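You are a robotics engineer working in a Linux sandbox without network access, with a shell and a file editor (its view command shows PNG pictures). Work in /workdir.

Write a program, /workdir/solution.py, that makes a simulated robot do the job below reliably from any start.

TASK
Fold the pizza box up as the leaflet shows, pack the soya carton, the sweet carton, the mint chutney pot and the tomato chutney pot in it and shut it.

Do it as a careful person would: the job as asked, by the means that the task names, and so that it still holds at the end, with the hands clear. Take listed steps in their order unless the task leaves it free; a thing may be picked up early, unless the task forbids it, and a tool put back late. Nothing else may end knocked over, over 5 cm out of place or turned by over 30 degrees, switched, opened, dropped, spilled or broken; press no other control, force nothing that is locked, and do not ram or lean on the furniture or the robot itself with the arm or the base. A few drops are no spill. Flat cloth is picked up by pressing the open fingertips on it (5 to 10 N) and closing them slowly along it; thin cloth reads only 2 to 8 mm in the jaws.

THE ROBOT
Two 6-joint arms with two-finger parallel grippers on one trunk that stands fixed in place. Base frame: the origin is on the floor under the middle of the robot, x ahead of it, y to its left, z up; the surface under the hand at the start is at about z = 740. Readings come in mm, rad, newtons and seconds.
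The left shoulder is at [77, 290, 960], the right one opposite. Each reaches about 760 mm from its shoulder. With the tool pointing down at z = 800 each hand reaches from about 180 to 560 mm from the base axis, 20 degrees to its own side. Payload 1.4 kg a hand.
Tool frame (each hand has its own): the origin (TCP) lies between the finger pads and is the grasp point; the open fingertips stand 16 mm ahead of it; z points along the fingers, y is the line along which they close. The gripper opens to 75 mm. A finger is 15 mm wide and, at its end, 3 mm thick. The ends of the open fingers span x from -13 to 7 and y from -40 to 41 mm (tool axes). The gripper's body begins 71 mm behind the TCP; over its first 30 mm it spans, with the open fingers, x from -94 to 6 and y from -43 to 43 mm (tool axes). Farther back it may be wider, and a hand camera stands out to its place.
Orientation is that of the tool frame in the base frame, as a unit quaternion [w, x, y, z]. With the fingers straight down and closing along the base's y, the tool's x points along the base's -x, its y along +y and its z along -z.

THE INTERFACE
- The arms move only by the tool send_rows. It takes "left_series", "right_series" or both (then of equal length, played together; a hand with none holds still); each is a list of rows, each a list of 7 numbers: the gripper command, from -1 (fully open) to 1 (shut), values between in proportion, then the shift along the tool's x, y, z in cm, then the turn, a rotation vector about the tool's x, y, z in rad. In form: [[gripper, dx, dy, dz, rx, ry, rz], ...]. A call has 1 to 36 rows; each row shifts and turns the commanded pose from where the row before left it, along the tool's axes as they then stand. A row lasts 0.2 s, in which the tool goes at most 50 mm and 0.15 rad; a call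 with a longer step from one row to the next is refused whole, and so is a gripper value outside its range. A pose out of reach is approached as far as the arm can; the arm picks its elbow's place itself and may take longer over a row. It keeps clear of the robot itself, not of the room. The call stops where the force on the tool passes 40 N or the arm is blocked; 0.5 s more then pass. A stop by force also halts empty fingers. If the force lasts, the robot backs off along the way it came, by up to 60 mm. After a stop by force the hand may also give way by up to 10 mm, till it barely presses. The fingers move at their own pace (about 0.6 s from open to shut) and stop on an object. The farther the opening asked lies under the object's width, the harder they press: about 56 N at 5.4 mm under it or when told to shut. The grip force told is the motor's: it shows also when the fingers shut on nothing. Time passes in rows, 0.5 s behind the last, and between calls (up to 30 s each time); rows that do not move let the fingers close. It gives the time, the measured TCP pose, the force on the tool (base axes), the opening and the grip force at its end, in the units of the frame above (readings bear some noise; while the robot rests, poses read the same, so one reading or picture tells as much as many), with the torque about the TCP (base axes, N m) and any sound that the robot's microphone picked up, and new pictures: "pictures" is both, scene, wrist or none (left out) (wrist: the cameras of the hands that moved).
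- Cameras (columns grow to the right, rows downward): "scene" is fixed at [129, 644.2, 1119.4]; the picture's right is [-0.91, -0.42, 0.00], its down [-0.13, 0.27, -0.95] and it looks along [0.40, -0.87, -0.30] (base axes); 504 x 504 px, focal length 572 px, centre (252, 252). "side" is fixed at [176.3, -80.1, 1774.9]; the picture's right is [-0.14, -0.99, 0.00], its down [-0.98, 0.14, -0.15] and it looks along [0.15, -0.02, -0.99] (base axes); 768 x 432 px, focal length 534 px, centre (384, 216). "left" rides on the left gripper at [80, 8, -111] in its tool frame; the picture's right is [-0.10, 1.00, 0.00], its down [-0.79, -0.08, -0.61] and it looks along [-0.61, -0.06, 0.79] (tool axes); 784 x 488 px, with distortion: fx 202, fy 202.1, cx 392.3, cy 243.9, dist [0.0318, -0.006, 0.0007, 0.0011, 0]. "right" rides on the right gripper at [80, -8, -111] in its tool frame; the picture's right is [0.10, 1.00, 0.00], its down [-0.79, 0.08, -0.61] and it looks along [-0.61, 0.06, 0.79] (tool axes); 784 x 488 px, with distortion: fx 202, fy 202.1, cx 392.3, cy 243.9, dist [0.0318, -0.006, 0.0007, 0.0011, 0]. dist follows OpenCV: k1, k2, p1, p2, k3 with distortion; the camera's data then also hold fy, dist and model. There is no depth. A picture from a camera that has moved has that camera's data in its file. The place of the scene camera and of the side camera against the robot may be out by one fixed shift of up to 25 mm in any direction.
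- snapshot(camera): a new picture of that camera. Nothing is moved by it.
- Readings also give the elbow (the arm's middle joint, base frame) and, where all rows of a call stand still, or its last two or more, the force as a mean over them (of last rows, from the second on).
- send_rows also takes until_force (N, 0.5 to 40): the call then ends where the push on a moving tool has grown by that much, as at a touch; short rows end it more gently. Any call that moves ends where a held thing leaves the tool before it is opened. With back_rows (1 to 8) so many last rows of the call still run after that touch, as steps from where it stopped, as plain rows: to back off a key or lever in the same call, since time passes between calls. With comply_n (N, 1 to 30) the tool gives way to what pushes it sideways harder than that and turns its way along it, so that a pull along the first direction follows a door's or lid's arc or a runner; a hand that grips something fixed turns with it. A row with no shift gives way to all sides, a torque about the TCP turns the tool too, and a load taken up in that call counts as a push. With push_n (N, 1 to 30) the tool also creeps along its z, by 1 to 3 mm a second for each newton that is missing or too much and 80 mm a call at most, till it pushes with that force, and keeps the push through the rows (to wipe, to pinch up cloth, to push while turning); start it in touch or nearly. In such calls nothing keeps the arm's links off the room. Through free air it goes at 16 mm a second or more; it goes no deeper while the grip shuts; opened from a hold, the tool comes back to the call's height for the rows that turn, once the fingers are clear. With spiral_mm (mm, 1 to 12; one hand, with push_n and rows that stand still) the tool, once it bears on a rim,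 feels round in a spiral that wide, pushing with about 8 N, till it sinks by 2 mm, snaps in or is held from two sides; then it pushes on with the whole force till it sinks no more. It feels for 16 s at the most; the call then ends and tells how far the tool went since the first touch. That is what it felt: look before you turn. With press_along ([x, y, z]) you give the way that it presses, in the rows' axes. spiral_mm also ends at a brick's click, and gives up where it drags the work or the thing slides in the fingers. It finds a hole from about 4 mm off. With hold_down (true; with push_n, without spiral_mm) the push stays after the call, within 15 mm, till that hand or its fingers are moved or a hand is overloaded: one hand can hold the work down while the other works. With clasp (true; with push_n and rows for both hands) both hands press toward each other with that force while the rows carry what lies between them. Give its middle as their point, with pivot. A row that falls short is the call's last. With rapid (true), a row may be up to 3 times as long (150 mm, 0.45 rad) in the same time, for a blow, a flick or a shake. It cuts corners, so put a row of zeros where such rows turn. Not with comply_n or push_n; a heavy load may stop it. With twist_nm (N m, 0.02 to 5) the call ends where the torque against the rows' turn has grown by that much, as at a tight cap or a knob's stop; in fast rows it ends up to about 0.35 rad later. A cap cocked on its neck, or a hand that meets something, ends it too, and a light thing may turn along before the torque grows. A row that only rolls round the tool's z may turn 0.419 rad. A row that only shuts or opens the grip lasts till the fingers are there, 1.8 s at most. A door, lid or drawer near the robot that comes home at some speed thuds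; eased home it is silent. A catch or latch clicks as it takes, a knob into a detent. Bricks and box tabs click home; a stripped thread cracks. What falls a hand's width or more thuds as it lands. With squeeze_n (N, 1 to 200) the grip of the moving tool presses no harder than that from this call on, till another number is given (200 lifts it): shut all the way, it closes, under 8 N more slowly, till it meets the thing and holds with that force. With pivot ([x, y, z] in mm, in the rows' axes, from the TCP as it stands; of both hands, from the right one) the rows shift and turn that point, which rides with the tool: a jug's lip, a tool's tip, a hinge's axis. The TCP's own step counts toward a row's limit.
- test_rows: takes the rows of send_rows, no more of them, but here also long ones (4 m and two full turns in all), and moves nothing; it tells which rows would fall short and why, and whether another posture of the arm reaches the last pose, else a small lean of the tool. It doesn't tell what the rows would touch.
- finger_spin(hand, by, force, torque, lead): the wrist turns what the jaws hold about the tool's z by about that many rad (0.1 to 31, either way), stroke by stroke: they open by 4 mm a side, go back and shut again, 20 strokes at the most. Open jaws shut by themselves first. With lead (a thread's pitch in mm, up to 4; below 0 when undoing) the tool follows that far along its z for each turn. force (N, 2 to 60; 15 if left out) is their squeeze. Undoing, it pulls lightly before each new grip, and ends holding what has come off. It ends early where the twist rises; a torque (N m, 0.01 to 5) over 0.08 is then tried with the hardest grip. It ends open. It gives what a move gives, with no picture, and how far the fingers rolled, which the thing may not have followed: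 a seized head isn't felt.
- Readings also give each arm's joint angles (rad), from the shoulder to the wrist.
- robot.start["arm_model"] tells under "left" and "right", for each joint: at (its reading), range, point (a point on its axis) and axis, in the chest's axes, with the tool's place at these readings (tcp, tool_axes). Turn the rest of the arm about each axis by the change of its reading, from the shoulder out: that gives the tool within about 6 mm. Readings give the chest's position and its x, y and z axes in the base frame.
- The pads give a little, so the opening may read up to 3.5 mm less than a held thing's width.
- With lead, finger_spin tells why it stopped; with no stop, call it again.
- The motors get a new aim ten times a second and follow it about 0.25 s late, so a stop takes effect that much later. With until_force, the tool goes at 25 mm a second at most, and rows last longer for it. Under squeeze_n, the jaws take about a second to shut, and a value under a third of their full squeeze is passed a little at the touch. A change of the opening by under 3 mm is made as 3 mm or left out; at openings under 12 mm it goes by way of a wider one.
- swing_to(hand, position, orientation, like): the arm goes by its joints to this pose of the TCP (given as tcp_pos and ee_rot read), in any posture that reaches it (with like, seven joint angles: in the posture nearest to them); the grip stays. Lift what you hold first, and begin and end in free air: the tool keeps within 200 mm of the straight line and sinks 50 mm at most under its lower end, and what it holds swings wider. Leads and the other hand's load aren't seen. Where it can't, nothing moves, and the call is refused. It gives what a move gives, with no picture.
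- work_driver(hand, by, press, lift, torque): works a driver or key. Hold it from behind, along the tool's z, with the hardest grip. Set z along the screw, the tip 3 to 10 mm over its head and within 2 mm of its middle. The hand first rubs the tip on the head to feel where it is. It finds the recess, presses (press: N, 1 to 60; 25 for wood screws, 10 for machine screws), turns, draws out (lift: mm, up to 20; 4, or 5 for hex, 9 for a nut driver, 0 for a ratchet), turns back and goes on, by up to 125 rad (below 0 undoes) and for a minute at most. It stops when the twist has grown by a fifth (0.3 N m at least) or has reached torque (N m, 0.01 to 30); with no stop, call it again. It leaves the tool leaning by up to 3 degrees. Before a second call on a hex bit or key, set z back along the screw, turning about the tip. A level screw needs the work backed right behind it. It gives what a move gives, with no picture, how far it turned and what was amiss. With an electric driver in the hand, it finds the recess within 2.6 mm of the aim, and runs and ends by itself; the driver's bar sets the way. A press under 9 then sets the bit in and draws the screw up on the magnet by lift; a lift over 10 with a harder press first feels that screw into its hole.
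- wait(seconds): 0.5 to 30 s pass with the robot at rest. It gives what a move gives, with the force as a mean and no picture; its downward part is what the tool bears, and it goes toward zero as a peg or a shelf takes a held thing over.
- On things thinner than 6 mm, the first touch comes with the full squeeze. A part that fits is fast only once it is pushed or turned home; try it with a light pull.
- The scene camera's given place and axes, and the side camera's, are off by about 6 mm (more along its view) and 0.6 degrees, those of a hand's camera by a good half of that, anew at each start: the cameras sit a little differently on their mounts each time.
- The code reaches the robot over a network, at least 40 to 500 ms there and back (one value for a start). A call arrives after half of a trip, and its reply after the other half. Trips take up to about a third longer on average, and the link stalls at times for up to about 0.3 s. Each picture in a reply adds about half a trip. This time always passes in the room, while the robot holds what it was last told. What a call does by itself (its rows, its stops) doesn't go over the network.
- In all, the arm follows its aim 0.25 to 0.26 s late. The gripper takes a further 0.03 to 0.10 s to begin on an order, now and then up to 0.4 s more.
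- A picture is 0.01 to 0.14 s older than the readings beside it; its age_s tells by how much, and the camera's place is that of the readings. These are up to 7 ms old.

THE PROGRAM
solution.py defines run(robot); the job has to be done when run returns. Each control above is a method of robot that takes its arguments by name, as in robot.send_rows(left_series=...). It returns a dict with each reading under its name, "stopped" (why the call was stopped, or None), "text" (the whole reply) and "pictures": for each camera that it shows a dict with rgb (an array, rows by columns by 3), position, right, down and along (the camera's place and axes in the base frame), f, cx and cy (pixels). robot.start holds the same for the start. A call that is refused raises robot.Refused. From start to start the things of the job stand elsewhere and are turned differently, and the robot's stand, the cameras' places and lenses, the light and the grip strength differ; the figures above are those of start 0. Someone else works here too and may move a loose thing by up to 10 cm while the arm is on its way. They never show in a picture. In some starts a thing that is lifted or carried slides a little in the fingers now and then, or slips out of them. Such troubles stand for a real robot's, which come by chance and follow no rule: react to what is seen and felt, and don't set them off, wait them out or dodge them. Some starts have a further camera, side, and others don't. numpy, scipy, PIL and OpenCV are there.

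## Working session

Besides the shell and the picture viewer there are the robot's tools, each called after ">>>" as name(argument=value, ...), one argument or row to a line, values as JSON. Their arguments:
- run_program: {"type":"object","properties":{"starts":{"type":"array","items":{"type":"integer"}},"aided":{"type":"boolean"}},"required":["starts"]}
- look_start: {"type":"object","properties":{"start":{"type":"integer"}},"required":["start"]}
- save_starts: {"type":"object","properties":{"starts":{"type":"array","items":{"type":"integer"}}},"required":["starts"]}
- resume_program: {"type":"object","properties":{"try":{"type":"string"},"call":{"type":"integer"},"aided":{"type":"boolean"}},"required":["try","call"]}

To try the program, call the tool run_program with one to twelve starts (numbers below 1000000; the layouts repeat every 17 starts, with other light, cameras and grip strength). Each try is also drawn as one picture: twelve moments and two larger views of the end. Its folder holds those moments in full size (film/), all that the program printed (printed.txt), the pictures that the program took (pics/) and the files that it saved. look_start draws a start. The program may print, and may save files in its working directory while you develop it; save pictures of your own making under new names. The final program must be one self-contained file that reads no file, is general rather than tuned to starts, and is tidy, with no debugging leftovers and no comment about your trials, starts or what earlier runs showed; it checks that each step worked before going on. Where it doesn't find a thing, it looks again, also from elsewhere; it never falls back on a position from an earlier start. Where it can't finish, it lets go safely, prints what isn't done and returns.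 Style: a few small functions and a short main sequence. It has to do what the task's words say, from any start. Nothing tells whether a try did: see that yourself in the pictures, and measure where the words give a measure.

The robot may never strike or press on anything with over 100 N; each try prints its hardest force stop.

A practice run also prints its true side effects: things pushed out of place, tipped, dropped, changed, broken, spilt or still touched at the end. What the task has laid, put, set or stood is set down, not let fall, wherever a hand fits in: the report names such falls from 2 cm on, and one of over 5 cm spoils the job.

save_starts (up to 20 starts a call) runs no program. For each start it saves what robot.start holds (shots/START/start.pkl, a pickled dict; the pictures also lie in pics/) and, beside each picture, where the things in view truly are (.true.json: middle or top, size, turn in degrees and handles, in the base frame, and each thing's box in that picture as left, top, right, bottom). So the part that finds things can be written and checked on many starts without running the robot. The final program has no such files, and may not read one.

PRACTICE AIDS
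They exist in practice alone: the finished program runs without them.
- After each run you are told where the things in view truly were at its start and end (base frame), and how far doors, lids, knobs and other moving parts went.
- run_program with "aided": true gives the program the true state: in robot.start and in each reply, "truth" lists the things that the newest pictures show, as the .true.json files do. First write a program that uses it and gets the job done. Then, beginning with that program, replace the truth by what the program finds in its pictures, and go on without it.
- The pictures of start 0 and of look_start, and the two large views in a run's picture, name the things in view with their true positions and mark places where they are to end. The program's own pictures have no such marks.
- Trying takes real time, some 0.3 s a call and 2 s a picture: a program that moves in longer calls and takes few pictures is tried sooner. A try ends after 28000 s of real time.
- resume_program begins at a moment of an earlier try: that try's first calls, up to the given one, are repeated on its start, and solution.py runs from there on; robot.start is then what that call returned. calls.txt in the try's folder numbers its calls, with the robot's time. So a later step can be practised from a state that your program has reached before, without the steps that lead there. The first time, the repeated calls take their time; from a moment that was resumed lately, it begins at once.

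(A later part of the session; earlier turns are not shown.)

```bash
cd /workdir && wc -l src/*.py dev/*.py && cat mk sm && cat src/a_base.py src/b_box.py
```

```text
   120 src/a_base.py
   110 src/b_box.py
   100 src/c_vision.py
   190 src/d_world.py
   256 src/e_arm.py
   159 src/f_survey.py
   117 src/g_fold.py
   185 src/h_two.py
    91 src/i_items.py
   154 src/j_pack.py
    50 src/j_towel.py
   194 src/k_main.py
     5 dev/all.py
    20 dev/coll.py
    15 dev/e1.py
    11 dev/e2.py
    16 dev/e3.py
     5 dev/e4.py
     5 dev/e5.py
    60 dev/fit0.py
    48 dev/h.py
    67 dev/harness.py
    36 dev/kin.py
    18 dev/lib0.py
     8 dev/tail.py
    17 dev/vis.py
   122 dev/x.py
     9 dev/x1.py
    18 dev/x2.py
    14 dev/x3.py
    10 dev/x4.py
    34 dev/x5.py
    22 dev/x6.py
  2286 total
#!/usr/bin/env python3
# mk exp [run:checkpoint:start ...]
import sys,pickle,glob,os
os.chdir('/workdir'); st=[]
for a in sys.argv[2:]:
    run,name,start=(a.split(':')+[''])[:3]
    d=glob.glob(f'runs/{int(run):03d}_start'+(start or '*'))[0]; n,s=pickle.load(open(d+'/cps.pkl','rb'))[name]; print(d[5:],n); st.append(s)
src=''.join(open(f).read() for f in sorted(glob.glob('src/[a-z]_*.py')))
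open('solution.py','w').write(src+f'\nSTATE={st!r}\n'+''.join(open(f'dev/{n}.py').read() for n in ['coll','harness',sys.argv[1]]))
compile(open('solution.py').read(),'solution.py','exec')
#!/bin/bash
# sm run [from-step-marker] : compact output
cd /workdir; for d in runs/$(printf %03d $1)_*${S}; do echo; echo "${d#runs/}"; grep -v '^\s*$' $d/printed.txt | { if [ -n "$2" ]; then sed -n "/=== $2/,\$p"; else cat; fi; } | { if [ -n "$3" ]; then sed "/=== $3/q"; else cat; fi; } | grep -vE "${X:-shove}" | sed -E 's/ look [0-9\/]+ \[[^]]*\]/ L/; s/=== ([0-9]).* t=/==\1 t/; s/box\(([0-9]+),(-?[0-9]+),[01],([0-9]+),0\)/@\1,\2,\3/; s/([0-9])\.[0-9]?([] ])/\1\2/g; s/ +/ /g; s/\[ /[/g; s/ \]/]/g; s/ $//; s/side/s/g; s/front ear/fe/g; s/back ear/be/g' | cut -c1-${W:-110} | tr '\n' '|'; done; echo
"""Folds the pizza box as its leaflet shows, packs the two cartons and the two pots in it and shuts it.

Lengths are in mm, forces in N; angles are in degrees, except for joint angles and rotation vectors.
The box frame lies on the table under the middle of the box's floor: y points to the lid, z up.
"""
from copy import deepcopy
from typing import NamedTuple

import cv2
import numpy as np
from scipy.optimize import least_squares, minimize
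from scipy.spatial.transform import Rotation

TABLE = 740.0
EX, EY, EZ = np.eye(3)


class Stuck(Exception):
    """A step could not be done."""


class Stopped(Stuck):
    """The robot ended a move early."""


def vec(*values):
    return np.array(values, float)


def spin(rotvec):
    return cv2.Rodrigues(np.array(rotvec, float))[0]


def rotvec_of(R):
    return Rotation.from_matrix(R).as_rotvec()


def rx(degrees):
    return spin(np.radians(degrees) * EX)


def ry(degrees):
    return spin(np.radians(degrees) * EY)


def rz(degrees):
    return spin(np.radians(degrees) * EZ)


def sincos(degrees):
    return np.sin(np.radians(degrees)), np.cos(np.radians(degrees))


def wrap(degrees):
    return (degrees + 180) % 360 - 180


def heading(direction):
    return np.degrees(np.arctan2(direction[1], direction[0]))


def down(yaw, lean=0.0, toward=0.0):
    """The tool pointing down with its x at the heading yaw, its top then leant toward a heading."""
    return rz(toward) @ ry(lean) @ rz(yaw - toward) @ np.diag([1.0, -1.0, -1.0])


# ---------------------------------------------------------------- kinematics

SIDE = {'left': 1.0, 'right': -1.0}
LIMITS = np.array([[-2.58, 3.02], [-1.53, 2.05], [0.30, 3.05], [-1.535, 1.535], [0.04, 3.10], [-2.059, 2.059]])
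WRIST_TO_TCP = vec(44, 0, 166.3)
TIP = vec(0, 0, 16)


def links(hand):
    """Axis and offset of each joint, from the shoulder out."""
    s = SIDE[hand]
    return [(-s * EZ, vec(60, 300 * s, 960)), (EY, vec(20, 0, 0)), (EY, vec(0, 0, 264)),
            (EY, vec(-60, 0, 245)), (-s * EX, vec(0, 0, 74)), (EY, vec(0, 0, 0))]


def forward(hand, q, flaws=None):
    """TCP position, orientation and Jacobian at the joint angles q; flaws shift and turn each link."""
    p, R, points, axes = np.zeros(3), np.eye(3), [], []
    for i, (axis, offset) in enumerate(links(hand)):
        p = p + R @ offset
        if flaws is not None:
            p, R = p + R @ flaws[i, :3], R @ spin(flaws[i, 3:])
        points.append(p)
        axes.append(R @ axis)
        R = R @ spin(q[i] * axis)
    R = R @ spin(SIDE[hand] * np.pi / 2 * EX)
    p = p + R @ WRIST_TO_TCP
    return p, R, np.vstack([np.cross(axes, p - np.array(points)).T, np.array(axes).T])


def inverse(hand, p, R):
    """Joint angles for a TCP pose, and the least margin to a joint's limit (negative out of reach)."""
    s, upper, lower = SIDE[hand], 264.0, 252.3
    wrist = p - R @ WRIST_TO_TCP - links(hand)[0][1]
    x, _, z = (rz(-heading(wrist)) @ R).T
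    pitch = np.pi + np.arctan2(-z[0], -z[2])
    axis5 = vec(np.cos(pitch), 0, -np.sin(pitch))
    out = np.hypot(wrist[0], wrist[1]) - 20 - 74 * np.sin(pitch)
    up = wrist[2] - 74 * np.cos(pitch)
    span = np.hypot(out, up)
    bend = np.arccos(np.clip((span ** 2 - upper ** 2 - lower ** 2) / (2 * upper * lower), -1, 1))
    shoulder = np.arctan2(out, up) - np.arctan2(lower * np.sin(bend), upper + lower * np.cos(bend))
    elbow = bend + 0.2402
    q = vec(-s * np.radians(heading(wrist)), shoulder, elbow, pitch - shoulder - elbow,
            np.pi / 2 + s * np.arcsin(np.clip(z[1], -1, 1)), s * np.arctan2(np.cross(axis5, x) @ -z, axis5 @ x))
    return q, min((q - LIMITS[:, 0]).min(), (LIMITS[:, 1] - q).min(), (upper + lower - span) / 150)


def reading(reply, hand):
    """The TCP pose as the motors tell it."""
    w, x, y, z = reply[hand + '_ee_rot']
    return vec(*reply[hand + '_tcp_pos']), Rotation.from_quat([x, y, z, w]).as_matrix()


# ---------------------------------------------------------------- the blank

HALF_CARD = 1.5


class Panel(NamedTuple):
    """A panel of the flat blank: its crease lies `at` mm along the direction `out`, which leads away from its parent."""
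    parent: str
    out: np.ndarray
    at: float
    outline: np.ndarray


def blank_panels():
    """The panels by name, parents first; + and - tell the side of the box's x axis."""
    def whole(*half):
        return vec(*half, *[(-x, y) for x, y in reversed(half)])

    panels = {
        'floor': Panel('', EX, 0, whole((86.5, -91.5), (86.5, 91.5))),
        'front': Panel('floor', -EY, 91.5, whole((86.5, -141.6), (86.5, -91.5))),
        'top': Panel('front', -EY, 141.6, whole((84, -148.3), (84, -141.6))),
        'inner': Panel('top', -EY, 148.3, whole((30, -196), (32, -199), (63, -199), (65, -196), (80.5, -196), (84, -148.3))),
        'back': Panel('floor', EY, 91.5, whole((86.5, 91.5), (86.5, 141.2))),
        'lid': Panel('back', EY, 141.2, whole((82, 141.2), (82, 314.7))),
        'flap': Panel('lid', EY, 314.7, whole((76.5, 314.7), (64.5, 356)))}
    ear = vec((89, 88.2), (134.8, 88.2), (134.8, 126), (124.5, 146.5), (89, 146.5))
    wing = vec((82, 147), (84, 147), (105, 160), (114, 172), (117, 178), (122.6, 191), (123.8, 196), (123.8, 291), (86, 306), (82, 306))
    for s, mark in ((1, '+'), (-1, '-')):
        panels['side' + mark] = Panel('floor', s * EX, 86.5, vec((86.5, -88.2), (136.5, -88.2), (136.5, 88.2), (86.5, 88.2)) * (s, 1))
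        panels['front ear' + mark] = Panel('side' + mark, -EY, 88.2, ear * (s, -1))
        panels['back ear' + mark] = Panel('side' + mark, EY, 88.2, ear * (s, 1))
        panels['wing' + mark] = Panel('lid', s * EX, 82, wing * (s, 1))
    return panels


def blank_map():
    """The number of the panel at each square mm of the flat blank, counted from 1."""
    labels = np.zeros((800, 800), np.uint8)
    for number, panel in enumerate(PANELS.values(), 1):
        cv2.fillPoly(labels, [np.round(panel.outline + 400).astype(np.int32)], number)
    return labels


def edge_samples(outline, spacing=5.0):
    """Points along an outline and the outward normals there."""
    points, normals = [], []
    hand = np.sign(cv2.contourArea(outline.astype(np.float32), True))
    for a, b in zip(outline, np.roll(outline, -1, 0)):
        length = np.linalg.norm(b - a)
        tx, ty = (b - a) / length
        for along in np.arange(3, length - 2.9, spacing):
            points.append((a[0] + along * tx, a[1] + along * ty, 0))
            normals.append((hand * ty, -hand * tx, 0))
    return vec(*points), vec(*normals)


PANELS = blank_panels()
CREASES = list(PANELS)[1:]
BLANK_MAP = blank_map()
EDGES = [edge_samples(panel.outline) for panel in PANELS.values()]
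EDGE_POINT, EDGE_NORMAL = (np.vstack(part) for part in zip(*EDGES))
EDGE_PANEL = np.concatenate([[i] * len(points) for i, (points, _) in enumerate(EDGES)])


def panel_frames(angles):
    """For each panel the rotation and shift that take the flat blank into the box frame, at these crease angles."""
    frames = {'floor': (np.eye(3), HALF_CARD * EZ)}
    for name, angle in zip(CREASES, angles):
        parent, out, at, _ = PANELS[name]
        R, t = frames[parent]
        fold = spin(np.radians(angle) * vec(out[1], -out[0], 0))
        frames[name] = R @ fold, t + R @ (at * out - fold @ (at * out))
    return tuple(np.array(part) for part in zip(*frames.values()))


def folded(panel, point, angles):
    """Where a point of the flat blank comes to lie with the named creases at these angles."""
    R, t = (part[list(PANELS).index(panel)] for part in panel_frames([angles.get(name, 0) for name in CREASES]))
    return R @ point + t


def hits_box(angles, eye, points):
    """Which of the rays from the eye through the points meet the box."""
    hit = np.zeros(len(points), bool)
    for number, (R, t) in enumerate(zip(*panel_frames(angles)), 1):
        start, rays = (eye - t) @ R, (points - eye) @ R
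        far = -start[2] / (rays[:, 2] + 1e-9)
        x, y = np.clip(start[:2] + far[:, None] * rays[:, :2] + 400.5, 0, 799).astype(int).T
        hit |= (far > 0) & (BLANK_MAP[y, x] == number)
    return hit


def silhouette(angles, eye):
    """The edge samples that show against the background: index, offset to the card's face, place and outward direction."""
    R, t = (part[EDGE_PANEL] for part in panel_frames(angles))
    points, normals = np.einsum('nij,nj->ni', R, EDGE_POINT) + t, np.einsum('nij,nj->ni', R, EDGE_NORMAL)
    outward = np.cross(np.cross(R[:, :, 2], normals), points - eye)
    outward *= (np.sign(np.sum(outward * normals, 1)) / np.linalg.norm(outward, axis=1))[:, None]
    face = HALF_CARD * np.sign(np.sum(outward * R[:, :, 2], 1))
    points = points + face[:, None] * R[:, :, 2]
    seen = np.flatnonzero(~hits_box(angles, eye, points + 2 * outward) & ~hits_box(angles, eye, points + 5 * outward))
    return seen, face[seen], points[seen], outward[seen]


def edge_places(angles, index, face):
    R, t = (part[EDGE_PANEL[index]] for part in panel_frames(angles))
    return np.einsum('nij,nj->ni', R, EDGE_POINT[index] + face[:, None] * EZ) + t
```

```bash
cd /workdir && cat src/c_vision.py
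```

```text
# ---------------------------------------------------------------- pictures

CARD_OVER_TABLE = 0.26      # how much the card's log(red / blue) lies above the table's
UNSURE = 10.0               # a panel whose angle is in this much doubt is not used to place the box


def project(picture, pose, points):
    """Pixels of points, seen by a camera at pose = (position, axes); nan for what lies out of its sight."""
    x, y, z = np.moveaxis((points - pose[0]) @ pose[1], -1, 0)
    z = np.where(z > 0.39 * np.hypot(x, y), z, np.nan)
    x, y = x / z, y / z
    k1, k2, p1, p2, k3 = picture.get('dist', np.zeros(5))
    r2 = x * x + y * y
    k = 1 + r2 * (k1 + r2 * (k2 + r2 * k3))
    x, y = x * k + 2 * p1 * x * y + p2 * (r2 + 2 * x * x), y * k + p1 * (r2 + 2 * y * y) + 2 * p2 * x * y
    return np.stack([picture['f'] * x + picture['cx'], picture.get('fy', picture['f']) * y + picture['cy']], -1) - 0.5


def colours_at(picture, pixels):
    """Smoothed colours at a grid of pixels; black outside the picture."""
    if 'smooth' not in picture:
        picture['smooth'] = cv2.GaussianBlur(picture['rgb'].astype(np.float32), (0, 0), 0.7)
    return cv2.remap(picture['smooth'], np.nan_to_num(pixels, nan=-9).astype(np.float32), None, cv2.INTER_LINEAR)


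def brownness(colours):
    return np.log((colours[..., 0] + 4) / (colours[..., 2] + 4))


def table_grid(x0, x1, y0, y1, step, z):
    x, y = np.meshgrid(np.arange(x0, x1, step), np.arange(y0, y1, step))
    return np.dstack([x, y, np.full(x.shape, z)]).astype(float)


def find_edges(picture, pixels, normals, reach, limit):
    """For each pixel, how far along its normal the card ends and the table begins; nan where no such edge is near."""
    steps = np.arange(-reach - 4, reach + 4.1, 0.5)
    colours = colours_at(picture, pixels[:, None] + steps[None, :, None] * normals[:, None])
    brown, green = brownness(colours), colours[..., 1]
    inside, outside = np.s_[:, 3:-13], np.s_[:, 13:-3]
    fits = (brown[inside] > limit) & (brown[outside] < limit) & (brown[outside] > limit - 0.3) & (green.min(1, keepdims=True) > 1) \
        & (green[outside] > 0.75 * green[inside]) & (green[inside] > 0.3 * green[outside])
    drop = np.where(fits, brown[inside] - brown[outside], 0)
    best = (np.minimum(drop, 0.3) * (1 - 0.3 * np.abs(steps[8:-8]) / reach)).argmax(1)
    rows, near = np.arange(len(best))[:, None], best[:, None] + np.arange(3, 14)
    window = colours[rows, near]
    slope = np.einsum('nkc,nc->nk', window[:, 2:] - window[:, :-2], window[:, -1] - window[:, 0]).clip(1e-3) ** 2
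    return np.where(drop[rows[:, 0], best] > 0.14, np.sum(slope * steps[near[:, 1:-1]], 1) / slope.sum(1), np.nan)


def nudged(pose, change):
    return pose[0] + change[:3], spin(change[3:6]) @ pose[1]


def match_box(picture, pose, spread, angles, doubts, limit):
    """Fits the camera's pose (box frame, with covariance spread) and the crease angles to the box's outline.

    Returns the changes to both, their covariance and how many points of the outline were found.
    """
    size = 6 + len(angles)
    root = np.zeros((size, size))
    root[:6, :6], root[6:, 6:] = np.linalg.cholesky(spread), np.diag(doubts)
    state, sure = np.zeros(size), {'floor': True}
    for name, doubt in zip(CREASES, doubts):
        sure[name] = doubt < UNSURE and sure[PANELS[name].parent]
    for reach in (20, 12, 7, 4, 3):
        change = root @ state
        now = nudged(pose, change)
        index, face, points, outward = silhouette(angles + change[6:], now[0])
        pixels = project(picture, now, points)
        along = project(picture, now, points + np.cross(outward, points - now[0]) / 300) - pixels
        normals = along[:, ::-1] * (1, -1) / np.linalg.norm(along, axis=1, keepdims=True)
        normals *= np.sign(np.sum(normals * (project(picture, now, points + outward) - pixels), 1))[:, None]
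        edges = find_edges(picture, pixels, normals, reach, limit)
        found = np.isfinite(edges) & np.array(list(sure.values()))[EDGE_PANEL[index]]
        targets = (pixels + edges[:, None] * normals)[found]

        def misses(trial):
            change = root @ trial
            seen = project(picture, nudged(pose, change), edge_places(angles + change[6:], index[found], face[found]))
            return np.nan_to_num(np.sum((seen - targets) * normals[found], 1))

        def costs(trial):
            scale, miss = max(0.6, reach / 6), misses(trial)
            return np.concatenate([np.sign(miss) * np.sqrt(np.log1p((miss / scale) ** 2)), trial])

        fit = least_squares(costs, state, max_nfev=15)
        state = fit.x
    return root @ state, root @ np.linalg.inv(fit.jac.T @ fit.jac) @ root.T, int(np.sum(np.abs(misses(state)) < 1.2))


def fingertip_pixel(grey, guess):
    """The apex of the dark finger near a pixel: the middle of its topmost row that is four pixels wide."""
    zoom, (left, top) = 4, np.round(guess - 16).astype(int)
    patch = cv2.resize(grey[top:top + 40, left:left + 32], None, fx=zoom, fy=zoom, interpolation=cv2.INTER_LINEAR)
    dark = patch < (np.percentile(patch, 3) + np.percentile(patch, 70)) / 2
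    row = max(np.flatnonzero(dark.sum(1) < 4 * zoom), default=0)
    return vec(left, top) + (vec(np.flatnonzero(dark[row]).mean() if dark[row].any() else np.nan, row) + 0.5) / zoom - 0.5
```

```bash
cd /workdir && cat src/d_world.py
```

```text
# ---------------------------------------------------------------- what is known

APEX = vec(7, 39.2, 12.5)    # the tool point at which fingertip_pixel finds an open finger
SLOTS = {'left': np.s_[3:45], 'right': np.s_[45:87]}


class World:
    """A Kalman filter over the box's place and the flaws of both arms and their cameras, with the crease angles beside it."""

    def __init__(self):
        self.state, sigma = np.zeros(87), np.ones(87)
        for hand in SIDE:
            flaws = [np.r_[[2.0] * 3, 0.005 + 0.04 * np.abs(axis)] for axis, _ in links(hand)] + [vec(4, 4, 4, 0.008, 0.008, 0.008)]
            flaws[0][:3] = 5
            sigma[SLOTS[hand]] = np.ravel(flaws)
        self.spread = np.diag(sigma ** 2)
        self.angles, self.doubts = np.zeros(len(CREASES)), np.full(len(CREASES), 0.05)
        self.limits = {}

    @property
    def origin(self):
        return vec(self.state[0], self.state[1], TABLE)

    @property
    def axes(self):
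        return rz(self.state[2])

    def angle(self, crease):
        return self.angles[CREASES.index(crease)]

    def expect(self, crease, angle, doubt):
        self.angles[CREASES.index(crease)], self.doubts[CREASES.index(crease)] = angle, doubt
        NEW.add(crease)  #dev

    def loosen(self, shift=8.0, turn=3.0):
        """The box may have moved, and its raised panels a little."""
        self.doubts = np.maximum(self.doubts, 3.0 * (self.angles > 3))
        self.spread[:3], self.spread[:, :3] = 0, 0
        self.spread[:3, :3] = np.diag([shift, shift, turn]) ** 2

    def join_arms(self, places):
        """Shifts and turns the arms' bases so that the places where each found the box become one; their flaws are then final."""
        def base_flaw(hand, place):
            base, old, turn = links(hand)[0][1], self.state[SLOTS[hand]][:6], rz(place[2] - places[hand][2])
            return np.r_[vec(*place[:2], 0) + turn @ (base + old[:3] - vec(*places[hand][:2], 0)) - base, rotvec_of(turn @ spin(old[3:]))]

        self.state[:3] = least_squares(lambda place: np.ravel([base_flaw(hand, place) / (6, 6, 6, 1, 1, 0.045) for hand in SIDE]),
                                       self.state[:3]).x
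        for hand in SIDE:
            self.state[SLOTS[hand]][:6] = base_flaw(hand, self.state[:3])
        self.spread[3:], self.spread[:, 3:] = 0, 0

    def tool(self, hand, q, slack, state=None):
        """The true TCP pose at the joint readings q; slack tells to which side the shoulder's play was last taken up."""
        flaws = (self.state if state is None else state)[SLOTS[hand]].reshape(7, 6)
        weight = 8.6 * np.sin(q[1]) + 5.3 * np.sin(q[1] + q[2] - 0.24) + 1.5 * np.sin(q[1:4].sum())
        return forward(hand, q + vec(-0.0033 * slack, 0.0013 * (weight - 9), 0, 0, 0, 0), flaws)[:2]

    def camera(self, picture, state=None):
        """The true pose of the camera that took a picture."""
        flaw = (self.state if state is None else state)[SLOTS[picture['camera']]][-6:]
        position, axes = nudged(picture['mount'], flaw)
        p, R = self.tool(picture['camera'], picture['joints'], picture['slack'], state)
        return p + R @ position, R @ axes

    def camera_at_box(self, picture, state):
        position, axes = self.camera(picture, state)
        back = rz(-state[2])
        return back @ (position - vec(state[0], state[1], TABLE)), back @ axes

    def slopes(self, measure, camera):
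        """The Jacobian of a measure of the state that depends on the box and one camera."""
        value = measure(self.state)
        H = np.zeros((len(value), len(self.state)))
        for i in np.r_[0:3, SLOTS[camera]]:
            H[:, i] = (measure(self.state + 1e-4 * (np.arange(len(self.state)) == i)) - value) / 1e-4
        return H

    def learn_fingertips(self, pictures):
        """Ties a hand's camera to its open fingertips, from pictures with different backgrounds."""
        first = pictures[0]
        grey = np.max([cv2.GaussianBlur(picture['rgb'].astype(np.float32).mean(2), (0, 0), 0.5) for picture in pictures], 0)

        def apexes(state):
            return project(first, nudged(first['mount'], state[SLOTS[first['camera']]][-6:]), APEX * vec((1, 1, 1), (1, -1, 1))).ravel()

        miss = np.ravel([fingertip_pixel(grey, guess) for guess in apexes(self.state).reshape(2, 2)]) - apexes(self.state)
        if np.all(np.abs(miss) < 14):
            H = self.slopes(apexes, first['camera'])
            gain = self.spread @ H.T @ np.linalg.inv(H @ self.spread @ H.T + 0.4 ** 2 * np.eye(4))
            self.state, self.spread = self.state + gain @ miss, self.spread - gain @ H @ self.spread

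    def card_limit(self, picture):
        """The brownness that parts card from table in this camera's pictures."""
        if picture['camera'] not in self.limits:
            colours = colours_at(picture, project(picture, self.camera(picture), table_grid(220, 560, -560, 400, 4, TABLE)))
            lit = colours[..., 1] > 0.6 * np.percentile(colours[..., 1], 80)
            counts, bins = np.histogram(brownness(colours[lit]), np.arange(-0.3, 1.0, 0.02))
            counts = np.convolve(counts, [1, 2, 3, 2, 1], 'same')
            gap = round(CARD_OVER_TABLE / 0.02)
            self.limits[picture['camera']] = bins[np.argmax(counts[:-gap] * np.sqrt(counts[gap:]))] + 0.01 + CARD_OVER_TABLE / 2
        return self.limits[picture['camera']]

    def votes(self, picture, grid):
        """For points of the table: 1 where the picture shows card toward them, -1 where it doesn't, 0 where it can't tell."""
        colours = colours_at(picture, project(picture, self.camera(picture), grid))
        above = brownness(colours) - self.card_limit(picture)
        lit = colours[..., 1] > 0.45 * np.percentile(colours[..., 1][colours[..., 1] > 0], 80)
        return (lit * np.where((above > 0) & (above < 0.3), 1, -1)).astype(np.float32)

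    def search(self, picture, turns, reach=np.inf):
        """Puts the box where its shape best covers the card in a picture, trying these turns of it and shifts up to reach."""
        grid, patch = table_grid(-240, 1040, -880, 680, 4, TABLE), table_grid(-400, 400, -400, 400, 4, 0)
        sight = grid - self.camera(picture)[0]
        votes = self.votes(picture, grid) * (sight[..., 2] ** 2 / np.sum(sight ** 2, 2)).astype(np.float32)
        eye, places, best = self.camera_at_box(picture, self.state)[0], grid[100:-99, 100:-99, :2], (-np.inf,)
        near = (np.linalg.norm(places - self.state[:2], axis=2) < reach).astype(np.uint8)
        shape = hits_box(self.angles, eye, patch.reshape(-1, 3)).reshape(patch.shape[:2]).astype(np.float32)
        shape = 1.5 * shape - 0.5 * cv2.dilate(shape, np.ones((11, 11)))
        for yaw in self.state[2] + turns:
            turned = cv2.warpAffine(shape, cv2.getRotationMatrix2D((100, 100), -yaw, 1), shape.shape)
            _, score, _, (column, row) = cv2.minMaxLoc(cv2.matchTemplate(votes, turned, cv2.TM_CCORR), near)
            best = max(best, (score, *places[row, column], yaw))
        self.state[:3] = best[1:]
        self.loosen(25, 6)

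    def read_creases(self, picture):
        """Gives each crease in doubt the angle at which the box's shape best covers the card in a picture."""
        patch, eye = table_grid(-260, 260, -300, 420, 4, 0), self.camera_at_box(picture, self.state)[0]
        votes = self.votes(picture, self.origin + patch @ self.axes.T).ravel()
        rays, votes = patch.reshape(-1, 3)[votes != 0], votes[votes != 0]
        for i in np.flatnonzero(self.doubts >= UNSURE):
            tries = np.arange(max(0, self.angles[i] - 2.5 * self.doubts[i]), self.angles[i] + 2.5 * self.doubts[i], 3.0)
            scores = [votes[hits_box(np.where(np.arange(len(CREASES)) == i, angle, self.angles), eye, rays)].sum() for angle in tries]
            self.angles[i], self.doubts[i] = tries[np.argmax(scores - ((tries - self.angles[i]) / self.doubts[i]) ** 2)], 4.0

    def see(self, picture, least):
        """Updates everything from the box's outline in a picture; gives the count of its points found, or 0 if they are too few."""
        def away_from(pose):
            def measure(state):
                position, axes = self.camera_at_box(picture, state)
                return np.r_[position - pose[0], rotvec_of(axes @ pose[1].T)]
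            return measure

        noise = np.diag(vec(0.7, 0.7, 0.7, 0.0025, 0.0025, 0.0025) ** 2)
        guess = self.camera_at_box(picture, self.state)
        H = self.slopes(away_from(guess), picture['camera'])
        before = H @ self.spread @ H.T + noise
        change, after, support = match_box(picture, guess, before, self.angles, self.doubts, self.card_limit(picture))
        if support < least:
            return 0
        start, measure = self.state, away_from(nudged(guess, change))
        for _ in range(3):
            H = self.slopes(measure, picture['camera'])
            gain = self.spread @ H.T @ np.linalg.inv(H @ self.spread @ H.T + noise)
            self.state = start + gain @ (H @ (self.state - start) - measure(self.state))
        settled = np.eye(len(start)) - gain @ H
        self.spread = settled @ self.spread @ settled.T + gain @ (noise + after[:6, :6]) @ gain.T
        self.angles, self.doubts = self.angles + change[6:], np.sqrt(np.diag(after)[6:])
        return support

    def has_stayed(self, picture):
        """Whether a picture shows what little it shows of the box's outline where that was."""
        now = deepcopy(self)
        now.loosen(5, 2)
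        return now.see(picture, 30) > 0 and np.linalg.norm(now.state[:3] - self.state[:3]) < 7

    def locate(self, picture, least):
        """Finds the box again, where it was or where its shape suggests, and then the creases in doubt; tells whether it did."""
        stayed, moved = deepcopy(self), deepcopy(self)
        stayed.loosen(12, 4)
        moved.search(picture, np.arange(-24, 25, 4.0), 150)
        here, there = stayed.see(picture, least), moved.see(picture, least)
        SCORE[:] = here, there  #dev
        if here or there:
            vars(self).update(vars(stayed if here > 0.9 * there else moved))
            if self.doubts.max() >= UNSURE:
                self.read_creases(picture)
                self.see(picture, least)
        return bool(here or there)


def labelled(picture, camera, reply, slack=0.0):
    """A picture with what World needs to know of it: its camera, that camera's mount and the arm's joints."""
    position = vec(*picture['position'])
    u, _, vt = np.linalg.svd(vec(picture['right'], picture['down'], picture['along']).T)
    p, R = reading(reply, camera)
    return dict(picture, camera=camera, mount=((position - p) @ R, R.T @ u @ vt), joints=inverse(camera, p, R)[0], slack=slack)
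```

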